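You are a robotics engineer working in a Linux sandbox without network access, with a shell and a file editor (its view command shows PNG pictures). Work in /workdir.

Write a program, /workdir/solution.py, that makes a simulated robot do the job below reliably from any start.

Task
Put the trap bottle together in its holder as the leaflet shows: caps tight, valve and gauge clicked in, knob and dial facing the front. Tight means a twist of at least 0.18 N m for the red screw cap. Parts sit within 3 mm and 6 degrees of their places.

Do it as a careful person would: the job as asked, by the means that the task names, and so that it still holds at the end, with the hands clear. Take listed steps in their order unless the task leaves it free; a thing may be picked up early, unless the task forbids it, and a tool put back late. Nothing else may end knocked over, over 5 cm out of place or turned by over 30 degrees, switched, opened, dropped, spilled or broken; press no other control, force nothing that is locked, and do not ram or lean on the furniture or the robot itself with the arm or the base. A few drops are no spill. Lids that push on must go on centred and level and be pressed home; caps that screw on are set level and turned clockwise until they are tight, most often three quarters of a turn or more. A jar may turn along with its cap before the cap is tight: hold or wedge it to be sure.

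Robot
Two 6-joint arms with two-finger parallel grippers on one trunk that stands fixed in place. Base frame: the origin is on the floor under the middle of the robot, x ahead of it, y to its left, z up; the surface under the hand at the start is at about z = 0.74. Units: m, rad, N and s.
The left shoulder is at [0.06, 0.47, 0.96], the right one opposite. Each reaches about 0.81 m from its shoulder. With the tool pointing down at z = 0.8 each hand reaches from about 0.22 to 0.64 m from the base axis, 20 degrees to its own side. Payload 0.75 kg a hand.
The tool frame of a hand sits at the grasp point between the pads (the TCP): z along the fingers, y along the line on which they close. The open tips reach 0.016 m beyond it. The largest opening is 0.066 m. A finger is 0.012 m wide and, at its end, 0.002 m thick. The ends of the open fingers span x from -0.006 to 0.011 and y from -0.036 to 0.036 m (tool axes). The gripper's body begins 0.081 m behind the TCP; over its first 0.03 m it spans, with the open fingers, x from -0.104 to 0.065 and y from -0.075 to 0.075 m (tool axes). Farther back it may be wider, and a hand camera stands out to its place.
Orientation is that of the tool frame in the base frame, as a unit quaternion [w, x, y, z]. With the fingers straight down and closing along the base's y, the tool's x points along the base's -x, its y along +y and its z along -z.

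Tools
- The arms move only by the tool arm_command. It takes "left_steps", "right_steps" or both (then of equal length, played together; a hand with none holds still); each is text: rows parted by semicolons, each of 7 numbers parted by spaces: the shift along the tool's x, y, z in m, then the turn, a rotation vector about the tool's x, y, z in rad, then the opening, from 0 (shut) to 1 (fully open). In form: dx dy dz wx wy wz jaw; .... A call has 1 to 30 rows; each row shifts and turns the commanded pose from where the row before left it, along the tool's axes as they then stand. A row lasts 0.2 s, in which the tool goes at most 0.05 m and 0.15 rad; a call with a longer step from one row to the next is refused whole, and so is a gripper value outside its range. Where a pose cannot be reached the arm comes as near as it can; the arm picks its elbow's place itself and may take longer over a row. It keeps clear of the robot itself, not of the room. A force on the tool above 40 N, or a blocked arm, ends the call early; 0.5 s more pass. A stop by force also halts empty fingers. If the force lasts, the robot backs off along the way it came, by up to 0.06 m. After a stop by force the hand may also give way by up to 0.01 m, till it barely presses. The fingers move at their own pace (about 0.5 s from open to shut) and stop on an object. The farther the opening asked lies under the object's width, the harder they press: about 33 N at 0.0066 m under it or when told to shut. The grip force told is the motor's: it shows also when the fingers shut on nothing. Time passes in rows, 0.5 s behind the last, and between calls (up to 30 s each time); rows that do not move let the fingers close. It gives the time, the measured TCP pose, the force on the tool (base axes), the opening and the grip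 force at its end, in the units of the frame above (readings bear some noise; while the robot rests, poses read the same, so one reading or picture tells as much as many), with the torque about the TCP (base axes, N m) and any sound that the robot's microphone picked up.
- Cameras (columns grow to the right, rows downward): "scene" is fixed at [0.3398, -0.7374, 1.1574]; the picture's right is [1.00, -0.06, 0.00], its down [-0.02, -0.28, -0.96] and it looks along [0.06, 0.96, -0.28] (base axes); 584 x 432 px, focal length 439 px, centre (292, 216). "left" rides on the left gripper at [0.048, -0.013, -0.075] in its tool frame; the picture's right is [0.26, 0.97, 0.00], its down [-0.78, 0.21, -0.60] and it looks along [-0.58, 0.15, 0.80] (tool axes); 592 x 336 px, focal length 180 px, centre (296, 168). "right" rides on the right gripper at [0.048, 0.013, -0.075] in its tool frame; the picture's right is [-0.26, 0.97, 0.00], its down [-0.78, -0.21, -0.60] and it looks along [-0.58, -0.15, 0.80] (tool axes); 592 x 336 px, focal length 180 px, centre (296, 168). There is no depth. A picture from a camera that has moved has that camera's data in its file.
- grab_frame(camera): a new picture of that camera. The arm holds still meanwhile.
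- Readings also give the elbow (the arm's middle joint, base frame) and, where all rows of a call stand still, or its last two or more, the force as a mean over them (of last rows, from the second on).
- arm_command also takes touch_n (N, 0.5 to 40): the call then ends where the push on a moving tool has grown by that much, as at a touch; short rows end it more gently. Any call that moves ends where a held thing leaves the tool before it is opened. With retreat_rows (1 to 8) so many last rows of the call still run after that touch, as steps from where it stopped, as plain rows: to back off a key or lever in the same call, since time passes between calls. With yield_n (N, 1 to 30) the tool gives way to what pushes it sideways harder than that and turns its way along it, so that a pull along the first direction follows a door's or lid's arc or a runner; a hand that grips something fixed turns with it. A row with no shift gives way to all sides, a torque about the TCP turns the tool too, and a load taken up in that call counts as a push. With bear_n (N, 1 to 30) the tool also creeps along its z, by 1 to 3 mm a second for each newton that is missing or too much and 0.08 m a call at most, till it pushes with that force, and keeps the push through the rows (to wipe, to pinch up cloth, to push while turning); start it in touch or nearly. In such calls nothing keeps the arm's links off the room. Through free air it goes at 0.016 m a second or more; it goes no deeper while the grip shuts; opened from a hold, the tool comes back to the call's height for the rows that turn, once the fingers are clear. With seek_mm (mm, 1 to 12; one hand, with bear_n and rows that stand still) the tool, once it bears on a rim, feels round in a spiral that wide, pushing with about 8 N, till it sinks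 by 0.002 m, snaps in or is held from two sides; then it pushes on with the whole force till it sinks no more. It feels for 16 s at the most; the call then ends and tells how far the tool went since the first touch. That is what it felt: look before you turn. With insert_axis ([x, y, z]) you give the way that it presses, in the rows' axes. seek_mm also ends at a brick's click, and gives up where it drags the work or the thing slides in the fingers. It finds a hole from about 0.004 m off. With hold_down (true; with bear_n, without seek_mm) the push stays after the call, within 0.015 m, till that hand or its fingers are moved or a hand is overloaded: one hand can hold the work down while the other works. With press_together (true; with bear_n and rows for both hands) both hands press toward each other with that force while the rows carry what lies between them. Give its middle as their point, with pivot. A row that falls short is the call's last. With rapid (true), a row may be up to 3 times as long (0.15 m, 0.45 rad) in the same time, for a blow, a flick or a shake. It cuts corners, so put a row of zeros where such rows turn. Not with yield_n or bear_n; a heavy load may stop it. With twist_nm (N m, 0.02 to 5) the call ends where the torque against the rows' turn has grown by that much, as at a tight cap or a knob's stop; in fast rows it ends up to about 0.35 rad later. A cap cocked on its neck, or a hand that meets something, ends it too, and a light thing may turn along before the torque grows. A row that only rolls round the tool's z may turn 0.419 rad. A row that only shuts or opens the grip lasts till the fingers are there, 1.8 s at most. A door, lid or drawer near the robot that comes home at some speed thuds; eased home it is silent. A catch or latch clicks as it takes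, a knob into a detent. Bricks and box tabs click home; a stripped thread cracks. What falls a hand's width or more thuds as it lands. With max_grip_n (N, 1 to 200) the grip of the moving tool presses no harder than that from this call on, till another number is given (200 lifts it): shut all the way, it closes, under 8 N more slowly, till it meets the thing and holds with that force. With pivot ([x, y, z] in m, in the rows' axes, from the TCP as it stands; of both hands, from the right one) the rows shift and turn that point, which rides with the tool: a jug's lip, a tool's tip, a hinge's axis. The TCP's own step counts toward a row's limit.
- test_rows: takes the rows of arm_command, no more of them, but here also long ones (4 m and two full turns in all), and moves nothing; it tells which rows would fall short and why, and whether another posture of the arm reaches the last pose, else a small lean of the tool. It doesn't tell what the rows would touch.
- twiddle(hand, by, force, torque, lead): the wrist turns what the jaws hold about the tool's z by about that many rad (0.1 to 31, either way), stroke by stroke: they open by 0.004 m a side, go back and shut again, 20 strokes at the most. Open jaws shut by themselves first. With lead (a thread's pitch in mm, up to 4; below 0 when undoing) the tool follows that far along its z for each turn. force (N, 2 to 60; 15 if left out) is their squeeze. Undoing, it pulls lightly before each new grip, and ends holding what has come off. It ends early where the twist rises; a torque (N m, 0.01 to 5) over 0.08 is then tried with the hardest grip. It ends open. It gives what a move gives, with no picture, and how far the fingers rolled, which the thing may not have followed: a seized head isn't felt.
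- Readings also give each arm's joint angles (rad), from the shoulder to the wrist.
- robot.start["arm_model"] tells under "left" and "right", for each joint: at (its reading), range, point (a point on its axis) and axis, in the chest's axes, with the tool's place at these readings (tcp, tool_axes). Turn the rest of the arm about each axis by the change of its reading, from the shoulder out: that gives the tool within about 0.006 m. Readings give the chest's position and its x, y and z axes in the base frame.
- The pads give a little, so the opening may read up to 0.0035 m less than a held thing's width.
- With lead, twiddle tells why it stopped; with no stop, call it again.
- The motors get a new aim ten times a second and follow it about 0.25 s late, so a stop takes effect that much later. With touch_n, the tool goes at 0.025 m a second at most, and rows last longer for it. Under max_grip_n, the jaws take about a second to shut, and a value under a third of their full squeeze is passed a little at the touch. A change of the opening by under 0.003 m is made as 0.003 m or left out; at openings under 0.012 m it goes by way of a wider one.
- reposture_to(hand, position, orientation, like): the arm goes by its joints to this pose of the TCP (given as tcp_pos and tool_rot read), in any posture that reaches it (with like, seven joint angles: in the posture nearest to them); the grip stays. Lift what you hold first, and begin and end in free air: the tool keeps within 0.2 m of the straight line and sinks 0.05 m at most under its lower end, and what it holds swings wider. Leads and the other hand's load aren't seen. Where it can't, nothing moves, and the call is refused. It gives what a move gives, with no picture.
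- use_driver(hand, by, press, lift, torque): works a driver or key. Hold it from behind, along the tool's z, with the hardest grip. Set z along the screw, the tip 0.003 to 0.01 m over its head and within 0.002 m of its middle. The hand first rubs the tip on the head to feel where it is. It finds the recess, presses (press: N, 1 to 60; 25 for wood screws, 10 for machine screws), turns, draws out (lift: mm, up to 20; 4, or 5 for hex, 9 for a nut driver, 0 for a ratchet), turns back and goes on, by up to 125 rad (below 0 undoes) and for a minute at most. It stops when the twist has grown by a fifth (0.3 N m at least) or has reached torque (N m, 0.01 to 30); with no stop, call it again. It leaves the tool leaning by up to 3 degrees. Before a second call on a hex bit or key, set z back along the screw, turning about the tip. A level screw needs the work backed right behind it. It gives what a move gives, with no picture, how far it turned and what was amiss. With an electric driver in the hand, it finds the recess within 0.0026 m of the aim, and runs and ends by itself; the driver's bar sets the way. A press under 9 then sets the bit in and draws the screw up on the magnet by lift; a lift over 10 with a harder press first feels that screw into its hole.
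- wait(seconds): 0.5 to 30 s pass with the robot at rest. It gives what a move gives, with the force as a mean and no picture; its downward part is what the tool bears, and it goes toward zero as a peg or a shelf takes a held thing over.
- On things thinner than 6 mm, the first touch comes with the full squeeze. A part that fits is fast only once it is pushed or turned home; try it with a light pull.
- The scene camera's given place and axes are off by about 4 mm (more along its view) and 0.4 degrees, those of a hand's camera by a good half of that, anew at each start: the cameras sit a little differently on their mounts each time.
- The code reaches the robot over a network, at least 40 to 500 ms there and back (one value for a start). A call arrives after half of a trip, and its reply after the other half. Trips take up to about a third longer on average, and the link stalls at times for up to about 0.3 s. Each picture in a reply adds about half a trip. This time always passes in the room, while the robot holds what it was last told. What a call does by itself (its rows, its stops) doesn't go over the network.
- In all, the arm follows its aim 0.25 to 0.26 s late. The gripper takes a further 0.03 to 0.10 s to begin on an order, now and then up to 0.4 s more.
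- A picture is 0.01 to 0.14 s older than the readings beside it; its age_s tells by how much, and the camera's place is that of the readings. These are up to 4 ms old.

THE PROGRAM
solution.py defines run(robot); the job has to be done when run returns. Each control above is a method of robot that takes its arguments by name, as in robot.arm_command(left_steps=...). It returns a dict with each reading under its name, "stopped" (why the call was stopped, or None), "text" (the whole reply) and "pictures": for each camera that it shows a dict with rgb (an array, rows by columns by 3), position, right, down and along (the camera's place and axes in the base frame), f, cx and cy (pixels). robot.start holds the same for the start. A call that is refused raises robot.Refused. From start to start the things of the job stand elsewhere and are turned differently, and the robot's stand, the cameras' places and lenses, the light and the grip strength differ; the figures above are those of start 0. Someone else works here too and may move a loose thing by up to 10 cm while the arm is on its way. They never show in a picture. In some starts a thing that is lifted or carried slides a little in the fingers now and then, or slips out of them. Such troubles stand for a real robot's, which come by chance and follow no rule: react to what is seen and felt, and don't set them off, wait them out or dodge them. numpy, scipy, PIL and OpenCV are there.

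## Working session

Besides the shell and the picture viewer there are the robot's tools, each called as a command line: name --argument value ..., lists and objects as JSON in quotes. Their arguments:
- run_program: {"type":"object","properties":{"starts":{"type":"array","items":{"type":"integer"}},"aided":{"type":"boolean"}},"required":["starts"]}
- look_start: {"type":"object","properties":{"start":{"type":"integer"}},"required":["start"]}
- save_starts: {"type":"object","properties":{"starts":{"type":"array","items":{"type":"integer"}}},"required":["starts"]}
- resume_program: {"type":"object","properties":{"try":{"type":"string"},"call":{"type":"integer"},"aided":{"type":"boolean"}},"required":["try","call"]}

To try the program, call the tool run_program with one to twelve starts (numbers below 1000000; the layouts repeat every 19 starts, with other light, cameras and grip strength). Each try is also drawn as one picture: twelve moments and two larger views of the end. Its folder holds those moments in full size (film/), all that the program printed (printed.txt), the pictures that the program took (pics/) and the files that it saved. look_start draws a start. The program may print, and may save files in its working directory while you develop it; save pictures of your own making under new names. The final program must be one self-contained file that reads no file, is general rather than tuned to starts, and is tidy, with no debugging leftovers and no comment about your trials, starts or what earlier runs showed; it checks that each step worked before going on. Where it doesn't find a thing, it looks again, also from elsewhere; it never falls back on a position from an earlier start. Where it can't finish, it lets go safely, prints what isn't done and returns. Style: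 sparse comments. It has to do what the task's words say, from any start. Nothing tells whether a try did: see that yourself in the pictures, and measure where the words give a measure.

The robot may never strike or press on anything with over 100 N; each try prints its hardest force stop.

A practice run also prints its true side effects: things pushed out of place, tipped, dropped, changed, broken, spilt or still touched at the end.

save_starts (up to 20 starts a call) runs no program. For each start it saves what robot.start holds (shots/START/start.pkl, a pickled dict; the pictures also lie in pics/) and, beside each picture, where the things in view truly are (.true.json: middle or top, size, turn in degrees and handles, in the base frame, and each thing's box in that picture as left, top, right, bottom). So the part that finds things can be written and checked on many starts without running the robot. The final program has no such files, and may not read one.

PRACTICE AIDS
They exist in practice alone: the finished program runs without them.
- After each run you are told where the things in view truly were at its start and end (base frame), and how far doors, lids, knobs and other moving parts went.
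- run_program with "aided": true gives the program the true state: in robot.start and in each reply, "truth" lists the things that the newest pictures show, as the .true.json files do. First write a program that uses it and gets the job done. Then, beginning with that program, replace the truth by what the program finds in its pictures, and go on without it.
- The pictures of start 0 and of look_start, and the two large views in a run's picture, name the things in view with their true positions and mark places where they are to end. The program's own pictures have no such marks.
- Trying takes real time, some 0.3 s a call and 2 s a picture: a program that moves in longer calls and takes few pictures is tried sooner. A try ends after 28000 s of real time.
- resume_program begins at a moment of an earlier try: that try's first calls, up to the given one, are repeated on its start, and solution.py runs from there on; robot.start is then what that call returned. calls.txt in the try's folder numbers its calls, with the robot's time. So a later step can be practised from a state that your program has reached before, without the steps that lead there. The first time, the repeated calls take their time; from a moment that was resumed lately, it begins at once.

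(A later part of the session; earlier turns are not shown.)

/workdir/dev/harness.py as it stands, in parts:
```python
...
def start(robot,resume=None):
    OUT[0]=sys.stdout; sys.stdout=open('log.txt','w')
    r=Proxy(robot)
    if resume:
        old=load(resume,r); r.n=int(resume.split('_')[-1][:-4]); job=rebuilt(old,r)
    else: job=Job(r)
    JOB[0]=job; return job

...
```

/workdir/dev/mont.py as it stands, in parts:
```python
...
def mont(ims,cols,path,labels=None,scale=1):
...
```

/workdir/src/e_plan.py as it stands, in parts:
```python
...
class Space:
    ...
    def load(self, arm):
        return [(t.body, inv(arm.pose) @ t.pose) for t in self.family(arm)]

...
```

run_program --starts '[126,127,128,129,130,131,132,133,134,135,136,137]'

```text
start 126: the program ran to its end; ended at 1800 s after 804 calls; force stops 0; side effects: none; picture: runs/033_start126/film.png
truly, at the start (base frame, m): three-neck bottle middle [0.477, -0.188, 0.81], turned 172.0 degrees; long dip tube middle [0.467, 0.26, 0.833], turned -105.0 degrees; short outlet tube middle [0.453, 0.21, 0.876], turned -105.0 degrees; red screw cap middle [0.309, 0.264, 0.749], turned -110.0 degrees; red screw cap middle [0.315, 0.143, 0.749], turned -48.0 degrees; vent valve middle [0.326, -0.077, 0.782], turned -84.0 degrees; vacuum gauge middle [0.34, -0.141, 0.789], turned -84.0 degrees; fitting block middle [0.337, -0.111, 0.753], turned -84.0 degrees; tube stand middle [0.46, 0.235, 0.806], turned -105.0 degrees; orange lead middle [0.359, -0.352, 0.743]; orange plug middle [0.451, -0.329, 0.746], turned 90.0 degrees
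truly, at the end (base frame, m): three-neck bottle middle [0.469, 0.039, 0.816], turned -94.0 degrees; long dip tube middle [0.485, 0.075, 0.847], turned -65.0 degrees; short outlet tube middle [0.48, 0.002, 0.89], turned -70.0 degrees; red screw cap middle [0.485, 0.075, 0.883], turned -63.0 degrees; red screw cap middle [0.48, 0.002, 0.883], turned -177.0 degrees; vent valve middle [0.475, 0.039, 0.88], turned -92.0 degrees; vacuum gauge middle [0.376, 0.104, 0.761], turned 18.0 degrees; orange lead middle [0.359, -0.542, 0.743]; orange lead middle [0.359, -0.447, 0.743]; orange plug middle [0.451, -0.566, 0.746], turned 90.0 degrees; orange plug middle [0.451, -0.519, 0.746], turned 90.0 degrees; orange plug middle [0.451, -0.471, 0.746], turned 90.0 degrees; orange plug middle [0.451, -0.424, 0.746], turned 90.0 degrees; orange lead middle [0.359, -0.352, 0.743]; yellow vial middle [0.46, 0.765, 0.774], turned -90.0 degrees; cartridge block middle [0.538, 0.635, 0.749], turned -90.0 degrees
Not done: gauge (the gauge is nowhere to be seen).

start 127: the program ran to its end; ended at 931 s after 533 calls; force stops 0; side effects: none; picture: runs/033_start127/film.png
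truly, at the start (base frame, m): three-neck bottle middle [0.538, -0.173, 0.81], turned -86.0 degrees; long dip tube middle [0.542, 0.208, 0.833], turned -71.0 degrees; short outlet tube middle [0.559, 0.158, 0.876], turned -71.0 degrees; red screw cap middle [0.336, 0.24, 0.749], turned -69.0 degrees; red screw cap middle [0.388, 0.161, 0.749], turned -86.0 degrees; vent valve middle [0.35, 0.02, 0.782], turned -91.0 degrees; vacuum gauge middle [0.357, -0.045, 0.789], turned -91.0 degrees; yellow vial middle [0.46, 0.765, 0.774], turned -90.0 degrees; fitting block middle [0.357, -0.015, 0.753], turned -91.0 degrees; blue vial middle [0.512, 0.765, 0.774], turned -90.0 degrees; tap block middle [0.538, 0.7, 0.749], turned -90.0 degrees; vial block middle [0.538, 0.765, 0.749], turned -90.0 degrees; red vial middle [0.564, 0.765, 0.774], turned -90.0 degrees; cartridge block middle [0.538, 0.635, 0.749], turned -90.0 degrees; valve part block middle [0.448, 0.95, 0.749], turned -90.0 degrees; green vial middle [0.616, 0.765, 0.774], turned -90.0 degrees
truly, at the end (base frame, m): three-neck bottle middle [0.468, 0.039, 0.816], turned -94.0 degrees; long dip tube middle [0.484, 0.075, 0.847], turned -80.0 degrees; short outlet tube middle [0.479, 0.002, 0.89], turned -64.0 degrees; red screw cap middle [0.484, 0.075, 0.883], turned -74.0 degrees; red screw cap middle [0.479, 0.002, 0.883], turned 150.0 degrees; vent valve middle [0.474, 0.039, 0.88], turned -92.0 degrees; vacuum gauge middle [0.482, 0.038, 0.936], turned -95.0 degrees; orange lead middle [0.359, -0.542, 0.743]; orange lead middle [0.359, -0.447, 0.743]; orange plug middle [0.451, -0.566, 0.746], turned 90.0 degrees; orange plug middle [0.451, -0.519, 0.746], turned 90.0 degrees; orange plug middle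 [0.451, -0.471, 0.746], turned 90.0 degrees; orange plug middle [0.451, -0.424, 0.746], turned 90.0 degrees; orange lead middle [0.359, -0.352, 0.743]; cartridge block middle [0.538, 0.635, 0.749], turned -90.0 degrees; orange plug middle [0.451, -0.376, 0.746], turned 90.0 degrees
The trap bottle is put together.

start 128: the program ran to its end; ended at 775 s after 527 calls; force stops 0; side effects: none; picture: runs/033_start128/film.png
truly, at the start (base frame, m): three-neck bottle middle [0.51, -0.131, 0.81], turned -84.0 degrees; long dip tube middle [0.477, 0.282, 0.833], turned -101.0 degrees; short outlet tube middle [0.467, 0.231, 0.876], turned -101.0 degrees; red screw cap middle [0.348, 0.222, 0.749], turned -65.0 degrees; red screw cap middle [0.319, 0.118, 0.749], turned -84.0 degrees; vent valve middle [0.321, -0.124, 0.782], turned -71.0 degrees; vacuum gauge middle [0.35, -0.183, 0.789], turned -71.0 degrees; fitting block middle [0.34, -0.155, 0.753], turned -71.0 degrees; tube stand middle [0.472, 0.256, 0.806], turned -101.0 degrees; orange lead middle [0.359, -0.352, 0.743]; orange plug middle [0.451, -0.329, 0.746], turned 90.0 degrees
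truly, at the end (base frame, m): three-neck bottle middle [0.469, 0.039, 0.816], turned -93.0 degrees; long dip tube middle [0.484, 0.076, 0.847], turned -63.0 degrees; short outlet tube middle [0.48, 0.002, 0.89], turned -48.0 degrees; red screw cap middle [0.484, 0.076, 0.883], turned 167.0 degrees; red screw cap middle [0.48, 0.002, 0.883], turned 6.0 degrees; vent valve middle [0.474, 0.039, 0.88], turned -92.0 degrees; vacuum gauge middle [0.483, 0.038, 0.936], turned -92.0 degrees; orange lead middle [0.359, -0.542, 0.743]; orange lead middle [0.359, -0.447, 0.743]; orange plug middle [0.451, -0.566, 0.746], turned 90.0 degrees; orange plug middle [0.451, -0.519, 0.746], turned 90.0 degrees; orange plug middle [0.451, -0.471, 0.746], turned 90.0 degrees; orange plug middle [0.451, -0.424, 0.746], turned 90.0 degrees; orange lead middle [0.359, -0.352, 0.743]; orange plug middle [0.451, -0.376, 0.746], turned 90.0 degrees; orange plug middle [0.451, -0.329, 0.746], turned 90.0 degrees
The trap bottle is put together.

start 129: the program ran to its end; ended at 797 s after 487 calls; force stops 0; side effects: none; picture: runs/033_start129/film.png
truly, at the start (base frame, m): three-neck bottle middle [0.488, -0.181, 0.81], turned 0.0 degrees; long dip tube middle [0.464, 0.235, 0.833], turned -97.0 degrees; short outlet tube middle [0.457, 0.183, 0.876], turned -97.0 degrees; red screw cap middle [0.342, 0.247, 0.749], turned -90.0 degrees; red screw cap middle [0.392, 0.111, 0.749], turned 95.0 degrees; vent valve middle [0.33, -0.145, 0.782], turned -101.0 degrees; vacuum gauge middle [0.325, -0.211, 0.789], turned -101.0 degrees; fitting block middle [0.331, -0.181, 0.753], turned -101.0 degrees; tube stand middle [0.461, 0.209, 0.806], turned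 -97.0 degrees; orange lead middle [0.359, -0.352, 0.743]; orange plug middle [0.451, -0.329, 0.746], turned 90.0 degrees; orange plug middle [0.451, -0.376, 0.746], turned 90.0 degrees; orange plug middle [0.451, -0.424, 0.746], turned 90.0 degrees; orange lead middle [0.359, -0.447, 0.743]; leaflet middle [0.737, -0.014, 0.873], turned -74.0 degrees
truly, at the end (base frame, m): three-neck bottle middle [0.469, 0.039, 0.816], turned -94.0 degrees; long dip tube middle [0.485, 0.076, 0.847], turned -49.0 degrees; short outlet tube middle [0.48, 0.002, 0.89], turned -49.0 degrees; red screw cap middle [0.485, 0.075, 0.883], turned -66.0 degrees; red screw cap middle [0.48, 0.002, 0.883], turned -174.0 degrees; vent valve middle [0.473, 0.037, 0.88], turned -88.0 degrees; vacuum gauge middle [0.48, 0.035, 0.936], turned -89.0 degrees; orange lead middle [0.359, -0.542, 0.743]; orange lead middle [0.359, -0.447, 0.743]; orange plug middle [0.451, -0.566, 0.746], turned 90.0 degrees; orange plug middle [0.451, -0.519, 0.746], turned 90.0 degrees; orange plug middle [0.451, -0.471, 0.746], turned 90.0 degrees; orange plug middle [0.451, -0.424, 0.746], turned 90.0 degrees; orange lead middle [0.359, -0.352, 0.743]; orange plug middle [0.451, -0.376, 0.746], turned 90.0 degrees; cartridge block middle [0.538, 0.635, 0.749], turned -90.0 degrees
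The trap bottle is put together.

start 130: the program ran to its end; ended at 1016 s after 589 calls; force stops 0; side effects: none; picture: runs/033_start130/film.png
truly, at the start (base frame, m): three-neck bottle middle [0.514, -0.165, 0.81], turned -27.0 degrees; long dip tube middle [0.519, 0.249, 0.833], turned -106.0 degrees; short outlet tube middle [0.504, 0.199, 0.876], turned -106.0 degrees; red screw cap middle [0.343, 0.281, 0.749], turned -84.0 degrees; red screw cap middle [0.322, 0.097, 0.749], turned 100.0 degrees; vent valve middle [0.303, -0.078, 0.782], turned -74.0 degrees; vacuum gauge middle [0.329, -0.138, 0.789], turned -74.0 degrees; yellow vial middle [0.46, 0.765, 0.774], turned -90.0 degrees; blue vial middle [0.512, 0.765, 0.774], turned -90.0 degrees; fitting block middle [0.32, -0.109, 0.753], turned -74.0 degrees; tap block middle [0.538, 0.7, 0.749], turned -90.0 degrees; vial block middle [0.538, 0.765, 0.749], turned -90.0 degrees; red vial middle [0.564, 0.765, 0.774], turned -90.0 degrees; cartridge block middle [0.538, 0.635, 0.749], turned -90.0 degrees; valve part block middle [0.448, 0.95, 0.749], turned -90.0 degrees; orange lead middle [0.359, -0.352, 0.743]
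truly, at the end (base frame, m): three-neck bottle middle [0.467, 0.041, 0.816], turned -92.0 degrees; long dip tube middle [0.482, 0.078, 0.847], turned -67.0 degrees; short outlet tube middle [0.48, 0.004, 0.89], turned -77.0 degrees; red screw cap middle [0.482, 0.078, 0.883], turned 156.0 degrees; red screw cap middle [0.48, 0.004, 0.883], turned 140.0 degrees; vent valve middle [0.473, 0.041, 0.88], turned -91.0 degrees; vacuum gauge middle [0.481, 0.041, 0.936], turned -89.0 degrees; orange lead middle [0.359, -0.542, 0.743]; orange lead middle [0.359, -0.447, 0.743]; orange plug middle [0.451, -0.566, 0.746], turned 90.0 degrees; orange plug middle [0.451, -0.519, 0.746], turned 90.0 degrees; orange plug middle [0.451, -0.471, 0.746], turned 90.0 degrees; orange plug middle [0.451, -0.424, 0.746], turned 90.0 degrees; orange lead middle [0.359, -0.352, 0.743]; orange plug middle [0.451, -0.376, 0.746], turned 90.0 degrees; cartridge block middle [0.538, 0.635, 0.749], turned -90.0 degrees
The trap bottle is put together.

start 131: the program ran to its end; ended at 1135 s after 557 calls; force stops 0; side effects: none; picture: runs/033_start131/film.png
truly, at the start (base frame, m): three-neck bottle middle [0.467, -0.207, 0.81], turned 2.0 degrees; long dip tube middle [0.564, 0.26, 0.833], turned -65.0 degrees; short outlet tube middle [0.586, 0.213, 0.876], turned -65.0 degrees; red screw cap middle [0.424, 0.28, 0.749], turned 26.0 degrees; red screw cap middle [0.363, 0.206, 0.749], turned -39.0 degrees; vent valve middle [0.352, -0.011, 0.782], turned -120.0 degrees; vacuum gauge middle [0.326, -0.072, 0.789], turned -120.0 degrees; fitting block middle [0.341, -0.046, 0.753], turned -120.0 degrees; tube stand middle [0.575, 0.236, 0.806],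 turned -65.0 degrees; orange lead middle [0.359, -0.352, 0.743]; orange plug middle [0.451, -0.329, 0.746], turned 90.0 degrees
truly, at the end (base frame, m): three-neck bottle middle [0.47, 0.04, 0.816], turned -89.0 degrees; long dip tube middle [0.482, 0.077, 0.847], turned -59.0 degrees; short outlet tube middle [0.484, 0.003, 0.89], turned -59.0 degrees; red screw cap middle [0.483, 0.077, 0.883], turned 77.0 degrees; red screw cap middle [0.484, 0.003, 0.883], turned -167.0 degrees; vent valve middle [0.475, 0.04, 0.88], turned -89.0 degrees; vacuum gauge middle [0.483, 0.039, 0.936], turned -87.0 degrees; orange lead middle [0.359, -0.542, 0.743]; orange lead middle [0.359, -0.447, 0.743]; orange plug middle [0.451, -0.519, 0.746], turned 90.0 degrees; orange plug middle [0.451, -0.566, 0.746], turned 90.0 degrees; orange plug middle [0.451, -0.471, 0.746], turned 90.0 degrees; orange plug middle [0.451, -0.424, 0.746], turned 90.0 degrees; orange lead middle [0.359, -0.352, 0.743]; orange plug middle [0.451, -0.376, 0.746], turned 90.0 degrees; orange plug middle [0.451, -0.329, 0.746], turned 90.0 degrees
The trap bottle is put together.

start 132: the program ran to its end; ended at 976 s after 539 calls; force stops 0; side effects: none; picture: runs/033_start132/film.png
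truly, at the start (base frame, m): three-neck bottle middle [0.53, -0.148, 0.81], turned 169.0 degrees; long dip tube middle [0.584, 0.271, 0.833], turned -122.0 degrees; short outlet tube middle [0.557, 0.227, 0.876], turned -122.0 degrees; red screw cap middle [0.471, 0.241, 0.749], turned 23.0 degrees; red screw cap middle [0.335, -0.006, 0.749], turned 21.0 degrees; vent valve middle [0.324, -0.09, 0.782], turned -111.0 degrees; vacuum gauge middle [0.308, -0.153, 0.789], turned -111.0 degrees; yellow vial middle [0.46, 0.765, 0.774], turned -90.0 degrees; fitting block middle [0.319, -0.125, 0.753], turned -111.0 degrees; blue vial middle [0.512, 0.765, 0.774], turned -90.0 degrees; tap block middle [0.538, 0.7, 0.749], turned -90.0 degrees; red vial middle [0.564, 0.765, 0.774], turned -90.0 degrees; vial block middle [0.538, 0.765, 0.749], turned -90.0 degrees; cartridge block middle [0.538, 0.635, 0.749], turned -90.0 degrees; valve part block middle [0.448, 0.95, 0.749], turned -90.0 degrees; green vial middle [0.616, 0.765, 0.774], turned -90.0 degrees
truly, at the end (base frame, m): three-neck bottle middle [0.468, 0.04, 0.816], turned -94.0 degrees; long dip tube middle [0.484, 0.076, 0.847], turned -81.0 degrees; short outlet tube middle [0.479, 0.002, 0.89], turned -84.0 degrees; red screw cap middle [0.483, 0.076, 0.883], turned 27.0 degrees; red screw cap middle [0.479, 0.002, 0.883], turned -50.0 degrees; vent valve middle [0.473, 0.039, 0.88], turned -91.0 degrees; vacuum gauge middle [0.482, 0.039, 0.936], turned -92.0 degrees; orange lead middle [0.359, -0.542, 0.743]; orange lead middle [0.359, -0.447, 0.743]; orange plug middle [0.451, -0.566, 0.746], turned 90.0 degrees; orange plug middle [0.451, -0.519, 0.746], turned 90.0 degrees; orange plug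 middle [0.451, -0.471, 0.746], turned 90.0 degrees; orange plug middle [0.451, -0.424, 0.746], turned 90.0 degrees; yellow vial middle [0.46, 0.765, 0.774], turned -90.0 degrees; cartridge block middle [0.538, 0.635, 0.749], turned -90.0 degrees; orange lead middle [0.359, -0.352, 0.743]
The trap bottle is put together.

start 133: the program ran to its end; ended at 998 s after 515 calls; force stops 0; side effects: none; picture: runs/033_start133/film.png
truly, at the start (base frame, m): three-neck bottle middle [0.486, -0.144, 0.81], turned 141.0 degrees; long dip tube middle [0.581, 0.229, 0.833], turned -95.0 degrees; short outlet tube middle [0.577, 0.177, 0.876], turned -95.0 degrees; red screw cap middle [0.328, 0.199, 0.749], turned -49.0 degrees; red screw cap middle [0.393, 0.218, 0.749], turned -49.0 degrees; vent valve middle [0.305, -0.025, 0.782], turned -97.0 degrees; vacuum gauge middle [0.305, -0.091, 0.789], turned -97.0 degrees; fitting block middle [0.309, -0.061, 0.753], turned -97.0 degrees; tube stand middle [0.579, 0.203, 0.806], turned -95.0 degrees; orange lead middle [0.359, -0.302, 0.743]; orange plug middle [0.451, -0.279, 0.746], turned 90.0 degrees; orange plug middle [0.451, -0.326, 0.746], turned 90.0 degrees
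truly, at the end (base frame, m): three-neck bottle middle [0.469, 0.09, 0.816], turned -94.0 degrees; long dip tube middle [0.485, 0.126, 0.847], turned -94.0 degrees; red screw cap middle [0.48, 0.052, 0.883], turned -165.0 degrees; red screw cap middle [0.485, 0.126, 0.883], turned -54.0 degrees; vent valve middle [0.476, 0.089, 0.88], turned -95.0 degrees; vacuum gauge middle [0.486, 0.087, 0.936], turned -93.0 degrees; orange lead middle [0.359, -0.492, 0.743]; orange plug middle [0.451, -0.516, 0.746], turned 90.0 degrees; orange plug middle [0.451, -0.469, 0.746], turned 90.0 degrees; orange lead middle [0.359, -0.397, 0.743]; orange plug middle [0.451, -0.421, 0.746], turned 90.0 degrees; orange plug middle [0.451, -0.374, 0.746], turned 90.0 degrees; cartridge block middle [0.538, 0.685, 0.749], turned -90.0 degrees; orange lead middle [0.359, -0.302, 0.743]; orange plug middle [0.451, -0.326, 0.746], turned 90.0 degrees; yellow vial middle [0.46, 0.815, 0.774], turned -90.0 degrees
The trap bottle is put together.

start 134: the program ran to its end; ended at 971 s after 571 calls; force stops 0; side effects: none; picture: runs/033_start134/film.png
truly, at the start (base frame, m): three-neck bottle middle [0.486, -0.099, 0.81], turned 137.0 degrees; long dip tube middle [0.504, 0.303, 0.833], turned -58.0 degrees; short outlet tube middle [0.532, 0.259, 0.876], turned -58.0 degrees; red screw cap middle [0.395, 0.331, 0.749], turned -144.0 degrees; red screw cap middle [0.407, 0.212, 0.749], turned 112.0 degrees; vent valve middle [0.304, 0.017, 0.782], turned -86.0 degrees; vacuum gauge middle [0.316, -0.047, 0.789], turned -86.0 degrees; fitting block middle [0.314, -0.017, 0.753], turned -86.0 degrees; tube stand middle [0.518, 0.281, 0.806], turned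 -58.0 degrees; orange lead middle [0.359, -0.302, 0.743]; orange plug middle [0.451, -0.279, 0.746], turned 90.0 degrees
truly, at the end (base frame, m): three-neck bottle middle [0.469, 0.09, 0.816], turned -94.0 degrees; long dip tube middle [0.485, 0.126, 0.847], turned -49.0 degrees; short outlet tube middle [0.481, 0.052, 0.89], turned -49.0 degrees; red screw cap middle [0.485, 0.126, 0.883], turned -86.0 degrees; red screw cap middle [0.481, 0.052, 0.883], turned 173.0 degrees; vent valve middle [0.475, 0.089, 0.88], turned -91.0 degrees; vacuum gauge middle [0.483, 0.089, 0.936], turned -88.0 degrees; orange lead middle [0.359, -0.492, 0.743]; orange plug middle [0.451, -0.516, 0.746], turned 90.0 degrees; orange plug middle [0.451, -0.469, 0.746], turned 90.0 degrees; orange lead middle [0.359, -0.397, 0.743]; orange plug middle [0.451, -0.421, 0.746], turned 90.0 degrees; orange plug middle [0.451, -0.374, 0.746], turned 90.0 degrees; orange lead middle [0.359, -0.302, 0.743]; orange plug middle [0.451, -0.326, 0.746], turned 90.0 degrees; tube stand middle [0.518, 0.281, 0.806], turned -58.0 degrees
The trap bottle is put together.

start 135: the program ran to its end; ended at 881 s after 468 calls; force stops 0; side effects: none; picture: runs/033_start135/film.png
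truly, at the start (base frame, m): three-neck bottle middle [0.599, -0.196, 0.81], turned 170.0 degrees; long dip tube middle [0.516, 0.19, 0.833], turned -85.0 degrees; short outlet tube middle [0.521, 0.139, 0.876], turned -85.0 degrees; red screw cap middle [0.404, 0.186, 0.749], turned -126.0 degrees; red screw cap middle [0.36, 0.005, 0.749], turned -18.0 degrees; vent valve middle [0.337, -0.096, 0.782], turned -87.0 degrees; vacuum gauge middle [0.348, -0.161, 0.789], turned -87.0 degrees; yellow vial middle [0.51, 0.715, 0.774], turned -90.0 degrees; fitting block middle [0.347, -0.131, 0.753], turned -87.0 degrees; blue vial middle [0.562, 0.715, 0.774], turned -90.0 degrees; vial block middle [0.588, 0.715, 0.749], turned -90.0 degrees; tap block middle [0.588, 0.65, 0.749], turned -90.0 degrees; red vial middle [0.614, 0.715, 0.774], turned -90.0 degrees; cartridge block middle [0.588, 0.585, 0.749], turned -90.0 degrees; valve part block middle [0.498, 0.9, 0.749], turned -90.0 degrees; green vial middle [0.666, 0.715, 0.774], turned -90.0 degrees
truly, at the end (base frame, m): three-neck bottle middle [0.518, -0.011, 0.816], turned -93.0 degrees; long dip tube middle [0.534, 0.025, 0.847], turned -60.0 degrees; short outlet tube middle [0.529, -0.048, 0.89], turned -33.0 degrees; red screw cap middle [0.534, 0.026, 0.883], turned -41.0 degrees; red screw cap middle [0.529, -0.048, 0.883], turned -163.0 degrees; vent valve middle [0.523, -0.012, 0.88], turned -88.0 degrees; vacuum gauge middle [0.532, -0.013, 0.936], turned -88.0 degrees; orange lead middle [0.409, -0.592, 0.743]; orange lead middle [0.409, -0.497, 0.743]; orange lead middle [0.409, -0.402, 0.743]; orange plug middle [0.501, -0.569, 0.746], turned 90.0 degrees; orange plug middle [0.501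, -0.521, 0.746], turned 90.0 degrees; orange plug middle [0.501, -0.616, 0.746], turned 90.0 degrees; orange plug middle [0.501, -0.474, 0.746], turned 90.0 degrees; yellow vial middle [0.51, 0.715, 0.774], turned -90.0 degrees; orange plug middle [0.501, -0.426, 0.746], turned 90.0 degrees
The trap bottle is put together.

start 136: the program ran to its end; ended at 852 s after 576 calls; force stops 0; side effects: none; picture: runs/033_start136/film.png
truly, at the start (base frame, m): three-neck bottle middle [0.504, -0.19, 0.81], turned 75.0 degrees; long dip tube middle [0.568, 0.136, 0.833], turned -67.0 degrees; short outlet tube middle [0.588, 0.088, 0.876], turned -67.0 degrees; red screw cap middle [0.477, 0.236, 0.749], turned 33.0 degrees; red screw cap middle [0.374, 0.08, 0.749], turned -108.0 degrees; vent valve middle [0.31, -0.122, 0.782], turned -91.0 degrees; vacuum gauge middle [0.316, -0.188, 0.789], turned -91.0 degrees; fitting block middle [0.317, -0.158, 0.753], turned -91.0 degrees; orange lead middle [0.359, -0.352, 0.743]; orange plug middle [0.451, -0.329, 0.746], turned 90.0 degrees; tube stand middle [0.578, 0.112, 0.806], turned -67.0 degrees; orange plug middle [0.451, -0.375, 0.746], turned 90.0 degrees; orange lead middle [0.359, -0.447, 0.743]; orange plug middle [0.451, -0.424, 0.746], turned 90.0 degrees; orange plug middle [0.451, -0.47, 0.746], turned 90.0 degrees
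truly, at the end (base frame, m): three-neck bottle middle [0.468, 0.04, 0.816], turned -94.0 degrees; long dip tube middle [0.484, 0.076, 0.847], turned -95.0 degrees; short outlet tube middle [0.479, 0.002, 0.89], turned -98.0 degrees; red screw cap middle [0.484, 0.076, 0.883], turned -120.0 degrees; red screw cap middle [0.479, 0.002, 0.883], turned 102.0 degrees; vent valve middle [0.474, 0.039, 0.88], turned -91.0 degrees; vacuum gauge middle [0.483, 0.039, 0.936], turned -96.0 degrees; orange lead middle [0.359, -0.542, 0.743]; orange lead middle [0.359, -0.447, 0.743]; orange plug middle [0.451, -0.565, 0.746], turned 90.0 degrees; orange plug middle [0.451, -0.519, 0.746], turned 90.0 degrees; orange plug middle [0.451, -0.47, 0.746], turned 90.0 degrees; orange plug middle [0.451, -0.424, 0.746], turned 90.0 degrees; orange lead middle [0.359, -0.352, 0.743]; orange plug middle [0.451, -0.375, 0.746], turned 90.0 degrees; orange plug middle [0.451, -0.329, 0.746], turned 90.0 degrees
The trap bottle is put together.

start 137: the program ran to its end; ended at 885 s after 516 calls; force stops 0; side effects: none; picture: runs/033_start137/film.png
truly, at the start (base frame, m): three-neck bottle middle [0.586, -0.018, 0.81], turned 53.0 degrees; long dip tube middle [0.632, 0.323, 0.833], turned -114.0 degrees; short outlet tube middle [0.611, 0.275, 0.876], turned -114.0 degrees; red screw cap middle [0.436, 0.422, 0.749], turned -99.0 degrees; red screw cap middle [0.467, 0.324, 0.749], turned -103.0 degrees; vent valve middle [0.376, 0.096, 0.782], turned -106.0 degrees; vacuum gauge middle [0.366, 0.031, 0.789], turned -106.0 degrees; fitting block middle [0.374, 0.06, 0.753], turned -106.0 degrees; orange lead middle [0.409, -0.202, 0.743];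 orange plug middle [0.501, -0.179, 0.746], turned 90.0 degrees; tube stand middle [0.622, 0.299, 0.806], turned -114.0 degrees; orange plug middle [0.501, -0.225, 0.746], turned 90.0 degrees; orange lead middle [0.409, -0.297, 0.743]; orange plug middle [0.501, -0.274, 0.746], turned 90.0 degrees; orange plug middle [0.501, -0.32, 0.746], turned 90.0 degrees; orange lead middle [0.409, -0.392, 0.743]
truly, at the end (base frame, m): three-neck bottle middle [0.519, 0.19, 0.816], turned -94.0 degrees; long dip tube middle [0.535, 0.226, 0.847], turned -65.0 degrees; short outlet tube middle [0.53, 0.152, 0.89], turned -104.0 degrees; red screw cap middle [0.535, 0.226, 0.883], turned 109.0 degrees; red screw cap middle [0.53, 0.152, 0.883], turned -73.0 degrees; vent valve middle [0.525, 0.189, 0.88], turned -92.0 degrees; vacuum gauge middle [0.533, 0.188, 0.936], turned -92.0 degrees; orange lead middle [0.409, -0.392, 0.743]; orange plug middle [0.501, -0.415, 0.746], turned 90.0 degrees; orange plug middle [0.501, -0.369, 0.746], turned 90.0 degrees; orange lead middle [0.409, -0.297, 0.743]; orange plug middle [0.501, -0.32, 0.746], turned 90.0 degrees; new diaphragm middle [0.437, -0.86, 0.758], turned -90.0 degrees; orange plug middle [0.501, -0.274, 0.746], turned 90.0 degrees
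The trap bottle is put together.
```

```bash
cd /workdir/runs/033_start126; ls; ls pics | wc -l; cat printed.txt; sed -n 470,640p calls.txt | awk '{printf "%s:%s:%s ", $1,$2,substr($4,1,3)}'; ls film
```

```text
calls.txt
film
film.png
pics
printed.txt
solution.py
420
Not done: gauge (the gauge is nowhere to be seen).
470:852.3:arm 471:852.5:gra 472:853.0:gra 473:858.5:arm 474:859.5:arm 475:862.1:arm 476:862.4:gra 477:864.6:arm 478:864.9:gra 479:866.5:arm 480:867.4:arm 481:869.4:arm 482:870.5:arm 483:878.3:arm 484:881.3:arm 485:882.7:arm 486:883.8:arm 487:885.0:arm 488:887.0:arm 489:887.2:gra 490:887.7:gra 491:895.8:arm 492:898.8:arm 493:899.7:arm 494:901.1:arm 495:901.4:gra 496:903.8:arm 497:904.1:gra 498:905.7:arm 499:906.6:arm 500:908.4:arm 501:909.4:arm 502:910.4:arm 503:911.5:arm 504:919.4:arm 505:922.3:arm 506:923.7:arm 507:925.0:arm 508:926.4:arm 509:927.8:arm 510:929.1:arm 511:930.5:arm 512:931.9:arm 513:933.0:arm 514:934.2:arm 515:936.1:arm 516:936.4:gra 517:936.9:gra 518:944.8:arm 519:947.7:arm 520:948.7:arm 521:949.7:arm 522:950.0:gra 523:952.2:arm 524:952.5:gra 525:954.0:arm 526:955.0:arm 527:957.1:arm 528:958.2:arm 529:965.9:arm 530:968.9:arm 531:970.2:arm 532:971.4:arm 533:972.5:arm 534:974.5:arm 535:974.8:gra 536:975.3:gra 537:983.4:arm 538:986.3:arm 539:987.3:arm 540:988.7:arm 541:989.0:gra 542:991.2:arm 543:991.5:gra 544:993.1:arm 545:994.0:arm 546:996.0:arm 547:997.2:arm 548:1004.9:arm 549:1007.9:arm 550:1009.3:arm 551:1010.4:arm 552:1011.8:arm 553:1013.8:arm 554:1014.0:gra 555:1014.5:gra 556:1022.6:arm 557:1025.6:arm 558:1026.5:arm 559:1027.6:arm 560:1027.8:gra 561:1030.0:arm 562:1030.2:gra 563:1031.8:arm 564:1033.8:arm 565:1034.8:arm 566:1035.9:arm 567:1043.6:arm 568:1045.0:arm 569:1046.4:arm 570:1047.5:arm 571:1048.7:arm 572:1050.7:arm 573:1050.9:gra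 574:1051.4:gra 575:1059.3:arm 576:1060.5:arm 577:1061.4:arm 578:1063.5:arm 579:1063.7:gra 580:1065.9:arm 581:1066.1:gra 582:1067.8:arm 583:1069.8:arm 584:1070.7:arm 585:1071.9:arm 586:1073.6:arm 587:1073.9:gra 588:1074.6:gra 589:1080.2:arm 590:1080.5:gra 591:1091.2:arm 592:1092.8:arm 593:1093.0:gra 594:1095.2:arm 595:1096.4:arm 596:1097.5:arm 597:1099.5:arm 598:1104.3:arm 599:1105.5:arm 600:1111.4:arm 601:1111.6:gra 602:1113.0:arm 603:1114.0:arm 604:1115.4:arm 605:1116.8:arm 606:1118.1:arm 607:1119.3:arm 608:1120.5:arm 609:1125.5:arm 610:1131.8:arm 611:1132.0:gra 612:1135.3:arm 613:1135.6:gra 614:1142.8:arm 615:1143.8:arm 616:1144.0:gra 617:1146.1:arm 618:1146.4:gra 619:1150.7:arm 620:1157.0:arm 621:1157.2:gra 622:1164.4:arm 623:1167.1:arm 624:1167.4:gra 625:1201.5:arm 626:1205.8:arm 627:1206.1:gra 628:1212.2:arm 629:1212.5:gra 630:1214.8:arm 631:1215.0:gra 632:1248.9:arm 633:1249.2:gra 634:1251.7:arm 635:1252.0:gra 636:1257.4:arm 637:1257.7:gra 638:1260.7:arm 639:1261.0:gra 640:1264.7:arm 00_0s.png
01_53s.png
02_101s.png
03_183s.png
04_290s.png
05_409s.png
06_628s.png
07_817s.png
08_1008s.png
09_1265s.png
10_1500s.png
11_1800s.png
```

View /workdir/runs/033_start126/film.png

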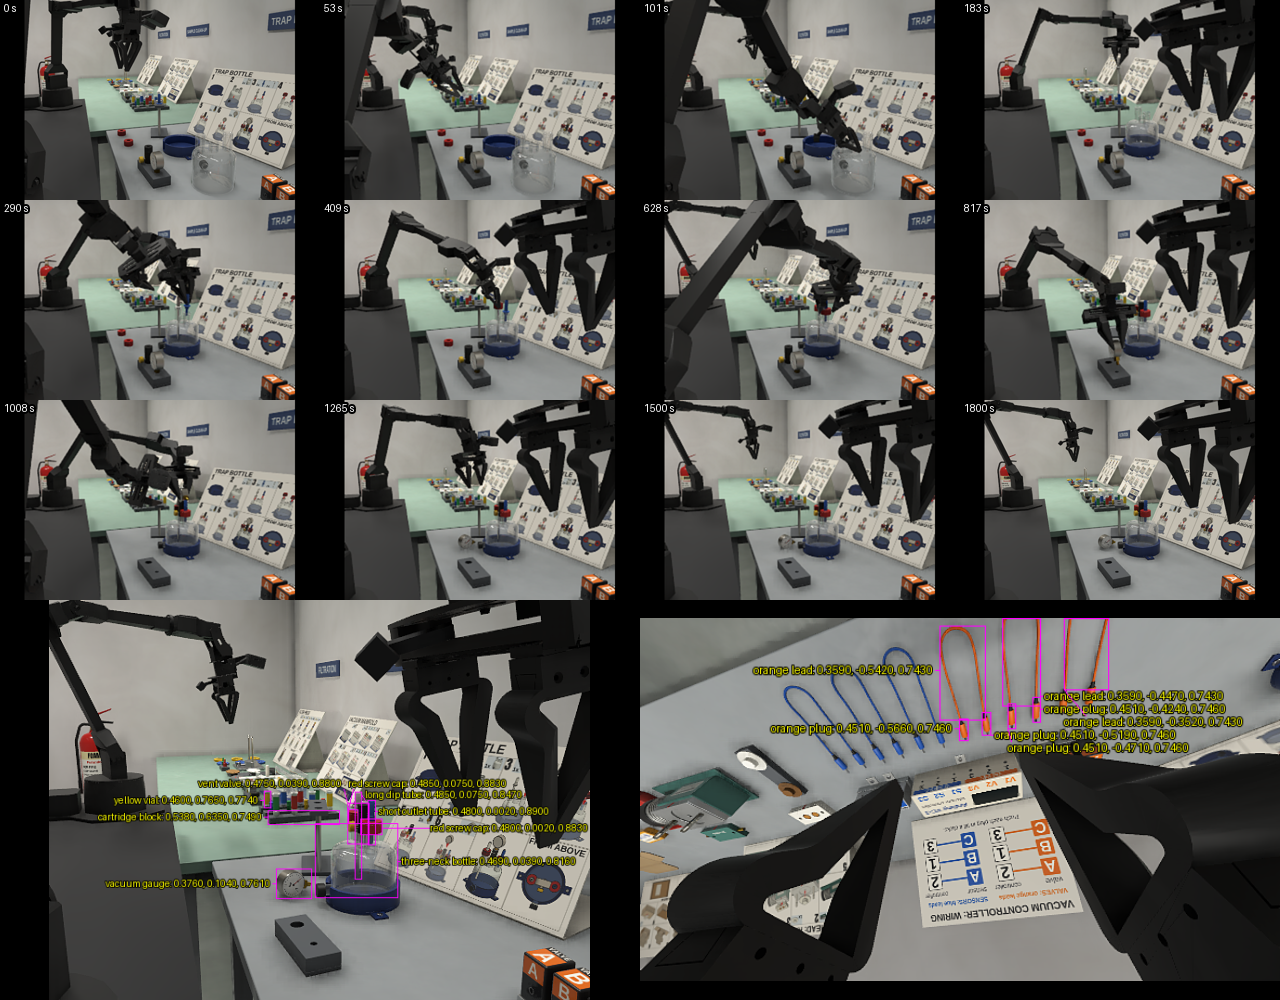

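```bash
cd /workdir/runs/033_start126; ls pics | grep png | sed -n 60,125p | tr '\n' ' '; sed -n 425,470p calls.txt | awk '{printf "%s:%s:%s ", $1,$2,substr($4,1,3)}'; cat /workdir/dev/show.py /workdir/dev/mont.py
```

```text
265_left.png 267_left.png 323_left.png 326_left.png 328_left.png 336_left.png 338_left.png 342_left.png 343_right.png 345_left.png 346_right.png 361_left.png 362_right.png 366_right.png 368_right.png 432_right.png 436_left.png 438_left.png 447_left.png 448_left.png 450_left.png 456_left.png 457_right.png 476_left.png 477_right.png 482_left.png 484_left.png 491_left.png 494_left.png 496_left.png 500_left.png 501_right.png 505_left.png 506_right.png 520_left.png 521_right.png 526_left.png 528_left.png 539_left.png 540_right.png 545_left.png 547_left.png 567_left.png 568_right.png 573_left.png 575_left.png 587_left.png 588_right.png 593_left.png 595_left.png 607_left.png 608_right.png 613_left.png 615_left.png 626_left.png 627_right.png 633_left.png 635_left.png 641_left.png 642_left.png 644_left.png 647_left.png 655_right.png 666_left.png 668_left.png 671_left.png 425:785.0:arm 426:786.2:arm 427:788.2:arm 428:788.4:gra 429:788.9:gra 430:797.1:arm 431:800.0:arm 432:801.4:arm 433:804.3:arm 434:804.5:gra 435:806.4:arm 436:806.6:gra 437:807.8:arm 438:808.8:arm 439:809.8:arm 440:811.7:arm 441:812.9:arm 442:814.6:arm 443:814.9:gra 444:816.5:arm 445:816.8:gra 446:822.3:arm 447:822.5:gra 448:827.8:arm 449:829.3:arm 450:830.3:arm 451:830.5:gra 452:831.0:gra 453:833.0:arm 454:834.0:arm 455:834.9:arm 456:835.2:gra 457:835.6:gra 458:837.9:arm 459:838.9:arm 460:839.9:arm 461:840.8:arm 462:841.8:arm 463:842.8:arm 464:843.7:arm 465:845.3:arm 466:846.6:arm 467:848.0:arm 468:849.2:arm 469:850.3:arm 470:852.3:arm from harness import *
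from mont import mont
# show.py run scale half file...
run,scale,half=sys.argv[1],int(sys.argv[2]),int(sys.argv[3]); ims=[]; L=[]
for n in sys.argv[4:]:
    job,views,part=load(f'/workdir/runs/{run}/{n}.pkl')
    for v in views:
        revive(v); K=job.space.known(); c=middle(part[0]) if part and part[0].local is not None else None
        crop=(c,half) if half and c is not None else None
        ims+=[overlay(v,K,scale,crop)]; L.append(n+' '+v.arm.hand)
        if os.environ.get('RAW'): ims+=[overlay(v,[],scale,crop)]; L.append('')
mont(ims,int(os.environ.get('COLS',2)),'/workdir/v/a.png',L)
import numpy as np, cv2
def mont(ims,cols,path,labels=None,scale=1):
    ims=[np.ascontiguousarray(i).copy() for i in ims]
    if scale!=1: ims=[cv2.resize(i,None,fx=scale,fy=scale,interpolation=cv2.INTER_CUBIC if scale>1 else cv2.INTER_AREA) for i in ims]
    h=max(i.shape[0] for i in ims); w=max(i.shape[1] for i in ims); rows=-(-len(ims)//cols)
    W=np.zeros((h*rows,w*cols,3),np.uint8)
    for k,i in enumerate(ims):
        if labels is not None: cv2.putText(i,str(labels[k]),(3,16),0,0.55,(255,255,0),2)
        W[h*(k//cols):h*(k//cols)+i.shape[0],w*(k%cols):w*(k%cols)+i.shape[1]]=i
    cv2.imwrite(path,W[...,::-1])
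```

```bash
cd /workdir/dev; cat > pics.py <<'E'
import sys,json,cv2,numpy as np
from mont import mont
# pics.py run x,y,z half scale cols names...
run=sys.argv[1]; c=np.array(eval(sys.argv[2])); half,scale,cols=map(int,sys.argv[3:6]); ims=[]
import glob
L=[]
for n in sys.argv[6:]:
    f=glob.glob(f'/workdir/runs/{run}/pics/{n}_*.png')[0]; im=cv2.imread(f)[...,::-1]; d=json.load(open(f[:-4]+'.json'))
    r=c-np.array(d['position']); p=np.array([r@d['right'],r@d['down']])/(r@d['along'])*d['f']+[d['cx'],d['cy']]
    im=cv2.getRectSubPix(np.ascontiguousarray(im),(2*half,2*half),(float(p[0]),float(p[1]))) if half else im
    ims.append(im); L.append(f.split('/')[-1][:-4])
mont(ims,cols,'/workdir/v/a.png',L,scale)
E
cat ../runs/033_start126/pics/500_left.json | head -c 600; python pics.py 033_start126 "[0.483,0.039,0.925]" 55 3 4 500 501 505 506 520 521 539 540 567 568 587 588 607 608 626 627
```

```text
{"position": [0.4745, 0.1269, 0.9418], "right": [0.9666, -0.002, -0.2563], "down": [0.2003, 0.6295, 0.7507], "along": [0.1599, -0.777, 0.6088], "f": 179.9, "cx": 296.0, "cy": 168.0, "age_s": 0.032}
```

View /workdir/v/a.png

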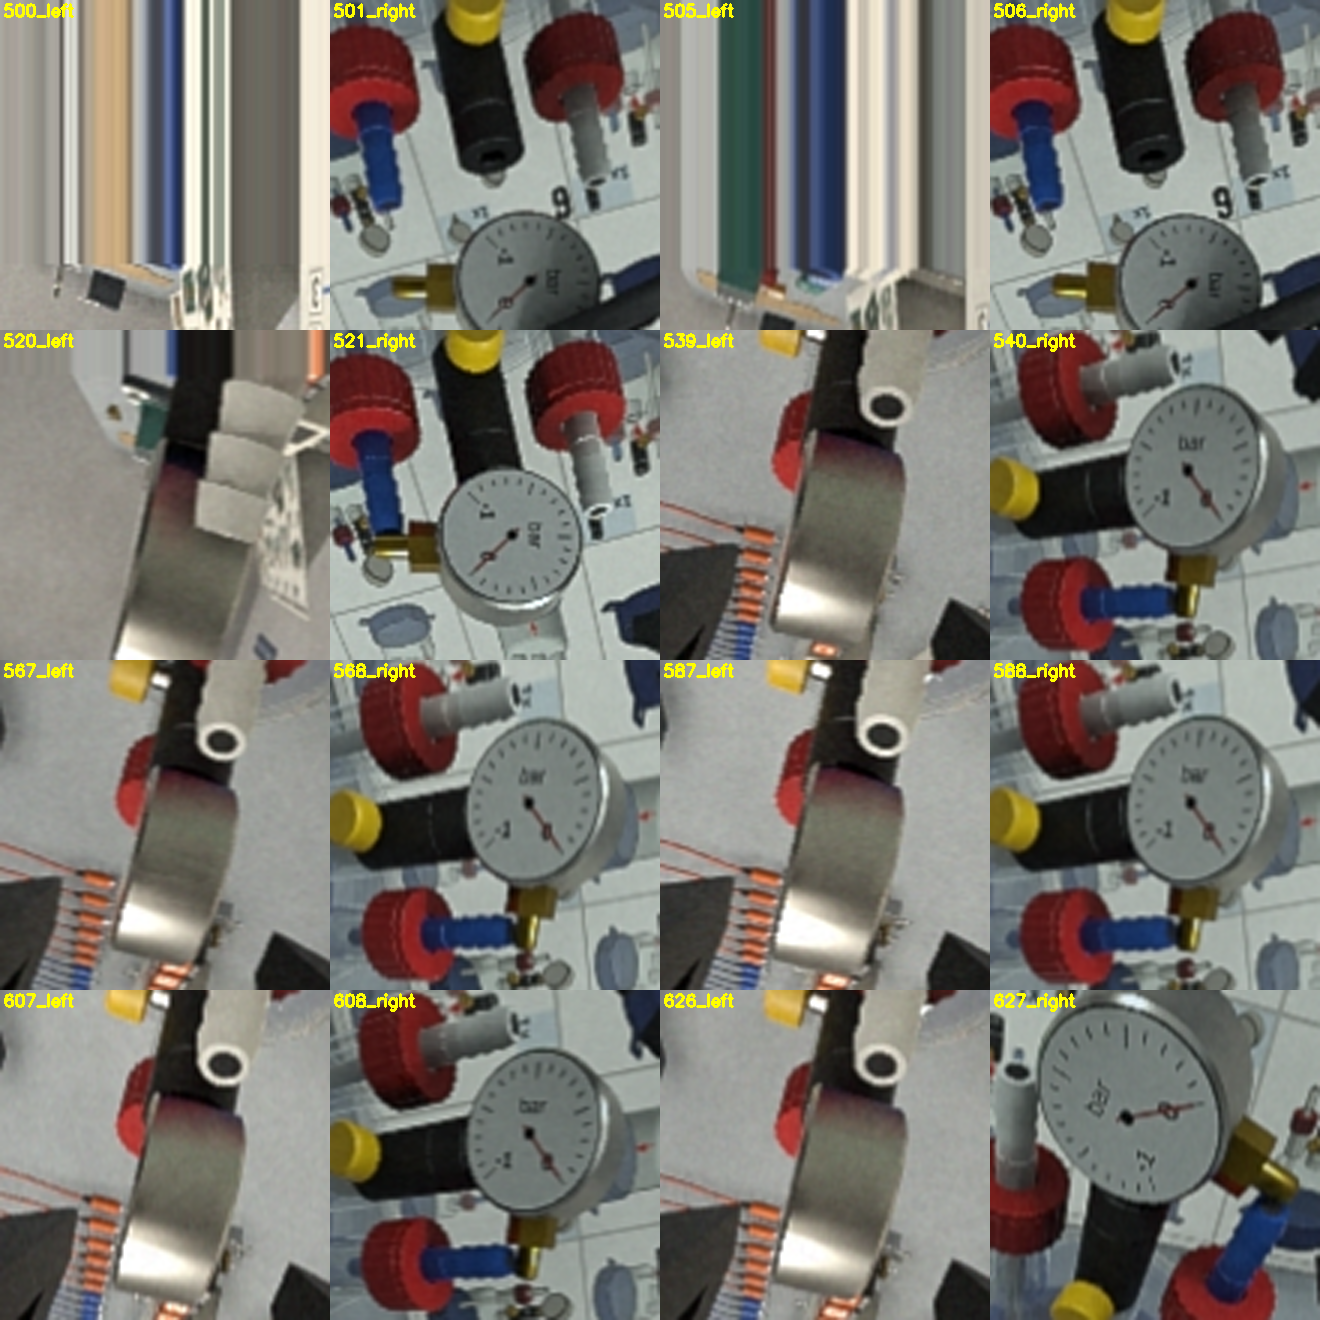

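```bash
cd /workdir/dev; python pics.py 033_start126 "[0.34,-0.14,0.8]" 0 1 2 482 484 491 494 496 500
```

```text
(no output)
```

View /workdir/v/a.png

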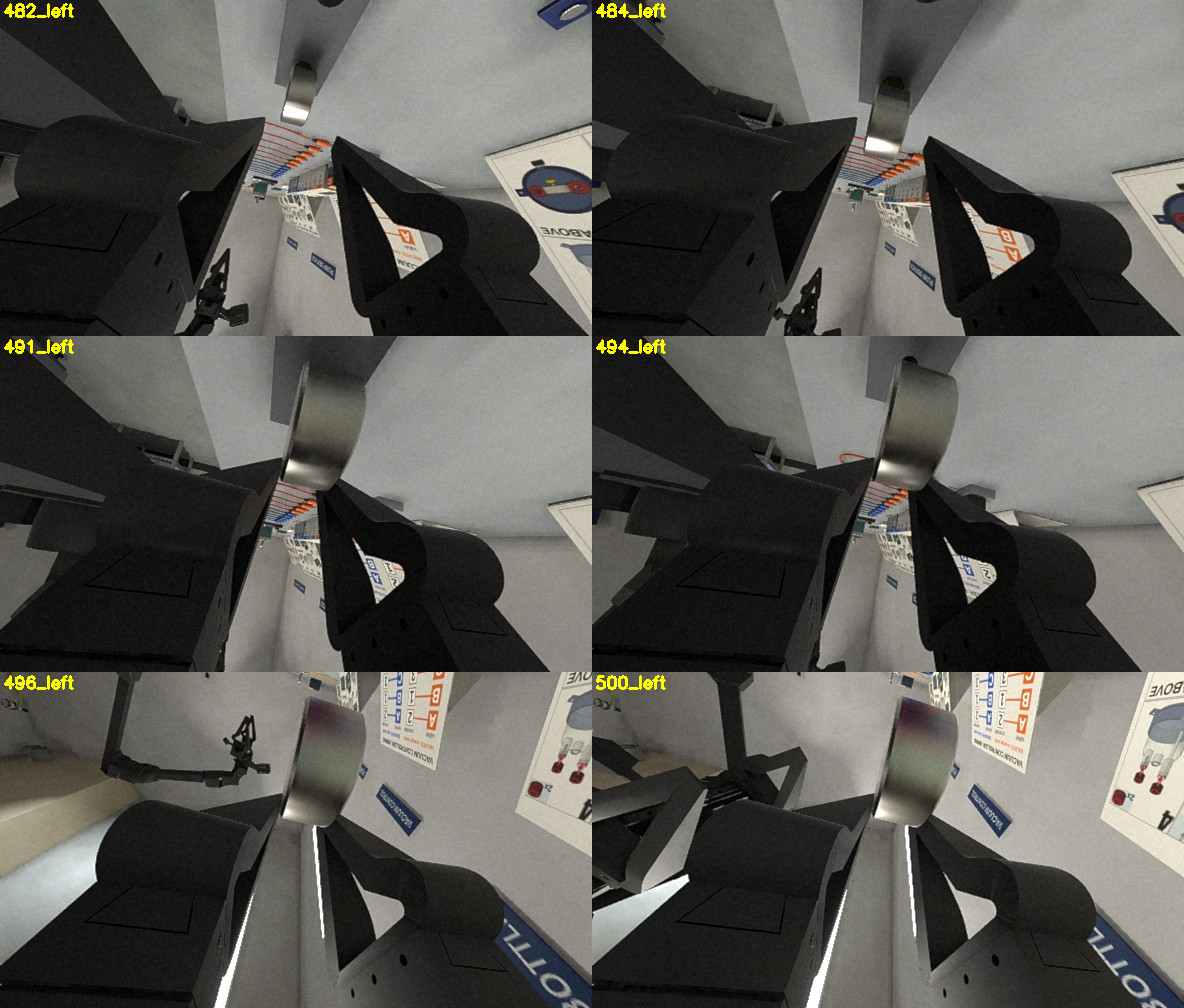

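```bash
cd /workdir; cat > solution.py <<'E'
def run(robot):
    for c in ("scene","left"):
        r=robot.grab_frame(camera=c)
        print(r["left_tcp_pos"] if "left_tcp_pos" in r else "", [t for t in r.get("truth",[]) if "gauge" in t["name"]])
    print(robot.start["text"][:700])
E
cp runs/033_start126/film/07_817s.png v/a.png
```

```text
(no output)
```

resume_program --try "033_start126" --call 441 --aided true

```text
start 126: the program ran to its end; ended at 814 s after 2 calls; force stops 0; side effects: wb gauge is still touched; picture: runs/034_start126/film.png
truly, at the start (base frame, m): three-neck bottle middle [0.477, -0.188, 0.81], turned 172.0 degrees; long dip tube middle [0.467, 0.26, 0.833], turned -105.0 degrees; short outlet tube middle [0.453, 0.21, 0.876], turned -105.0 degrees; red screw cap middle [0.309, 0.264, 0.749], turned -110.0 degrees; red screw cap middle [0.315, 0.143, 0.749], turned -48.0 degrees; vent valve middle [0.326, -0.077, 0.782], turned -84.0 degrees; vacuum gauge middle [0.34, -0.141, 0.789], turned -84.0 degrees; fitting block middle [0.337, -0.111, 0.753], turned -84.0 degrees; tube stand middle [0.46, 0.235, 0.806], turned -105.0 degrees; orange lead middle [0.359, -0.352, 0.743]; orange plug middle [0.451, -0.329, 0.746], turned 90.0 degrees
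truly, at the end (base frame, m): three-neck bottle middle [0.468, 0.039, 0.816], turned -94.0 degrees; long dip tube middle [0.484, 0.076, 0.847], turned -65.0 degrees; short outlet tube middle [0.479, 0.002, 0.89], turned -70.0 degrees; red screw cap middle [0.484, 0.075, 0.883], turned -63.0 degrees; red screw cap middle [0.479, 0.002, 0.883], turned -177.0 degrees; vent valve middle [0.474, 0.039, 0.88], turned -92.0 degrees; vacuum gauge middle [0.341, -0.141, 0.789], turned -84.0 degrees; fitting block middle [0.337, -0.111, 0.753], turned -84.0 degrees; orange lead middle [0.359, -0.352, 0.743]; orange plug middle [0.451, -0.329, 0.746], turned 90.0 degrees; orange plug middle [0.451, -0.376, 0.746], turned 90.0 degrees; orange lead middle [0.359, -0.542, 0.743]; orange plug middle [0.451, -0.424, 0.746], turned 90.0 degrees; orange lead middle [0.359, -0.447, 0.743]; orange plug middle [0.451, -0.566, 0.746], turned 90.0 degrees; orange plug middle [0.451, -0.519, 0.746], turned 90.0 degrees
 [{'name': 'vacuum gauge', 'centre': [0.341, -0.141, 0.789], 'size': [0.048, 0.022, 0.068], 'yaw': -84.0, 'tilt': 0, 'foot_top_z': [0.755, 0.823]}]
 [{'name': 'vacuum gauge', 'centre': [0.341, -0.141, 0.789], 'size': [0.048, 0.022, 0.068], 'yaw': -84.0, 'tilt': 0, 'foot_top_z': [0.755, 0.823]}]
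clock: 812.9
left_tcp_pos: [0.3446, -0.1366, 0.8011]
left_tool_rot: [0.254, 0.626, 0.699, -0.235]
left_contact_force: [-2.1, 5.8, 2.3]
left_mean force: [-3.39, 5.81, 1.95]
left_ft_torque: [0.04, -0.01, -0.04]
left_finger_gap: 0.0211
left_finger_force: 33.5
left_joint angles: [1.052, 0.958, 0.0, 1.063, 0.557, 0.527, -0.812]
left_elbow: [0.199, 0.227, 1.0841]
right_tcp_pos: [0.3202, -0.5523, 1.0432]
right_tool_rot: [0.081, 0.033, 0.996, -0.015]
right_contact_force: [1.3, -0.5, 0.1]
right_mean force: [1.24, -0.76, 0.36]
right_ft_torque: [-0.03, -0.01, 0.02]
right_finger_gap: 0.066
right_finger_force: 0.2
right_joint angles: [-0.318, -0.391, 0.0, 2.026, 0.017, 1.34, -0.255]
right_elbow: [0.0042,
```

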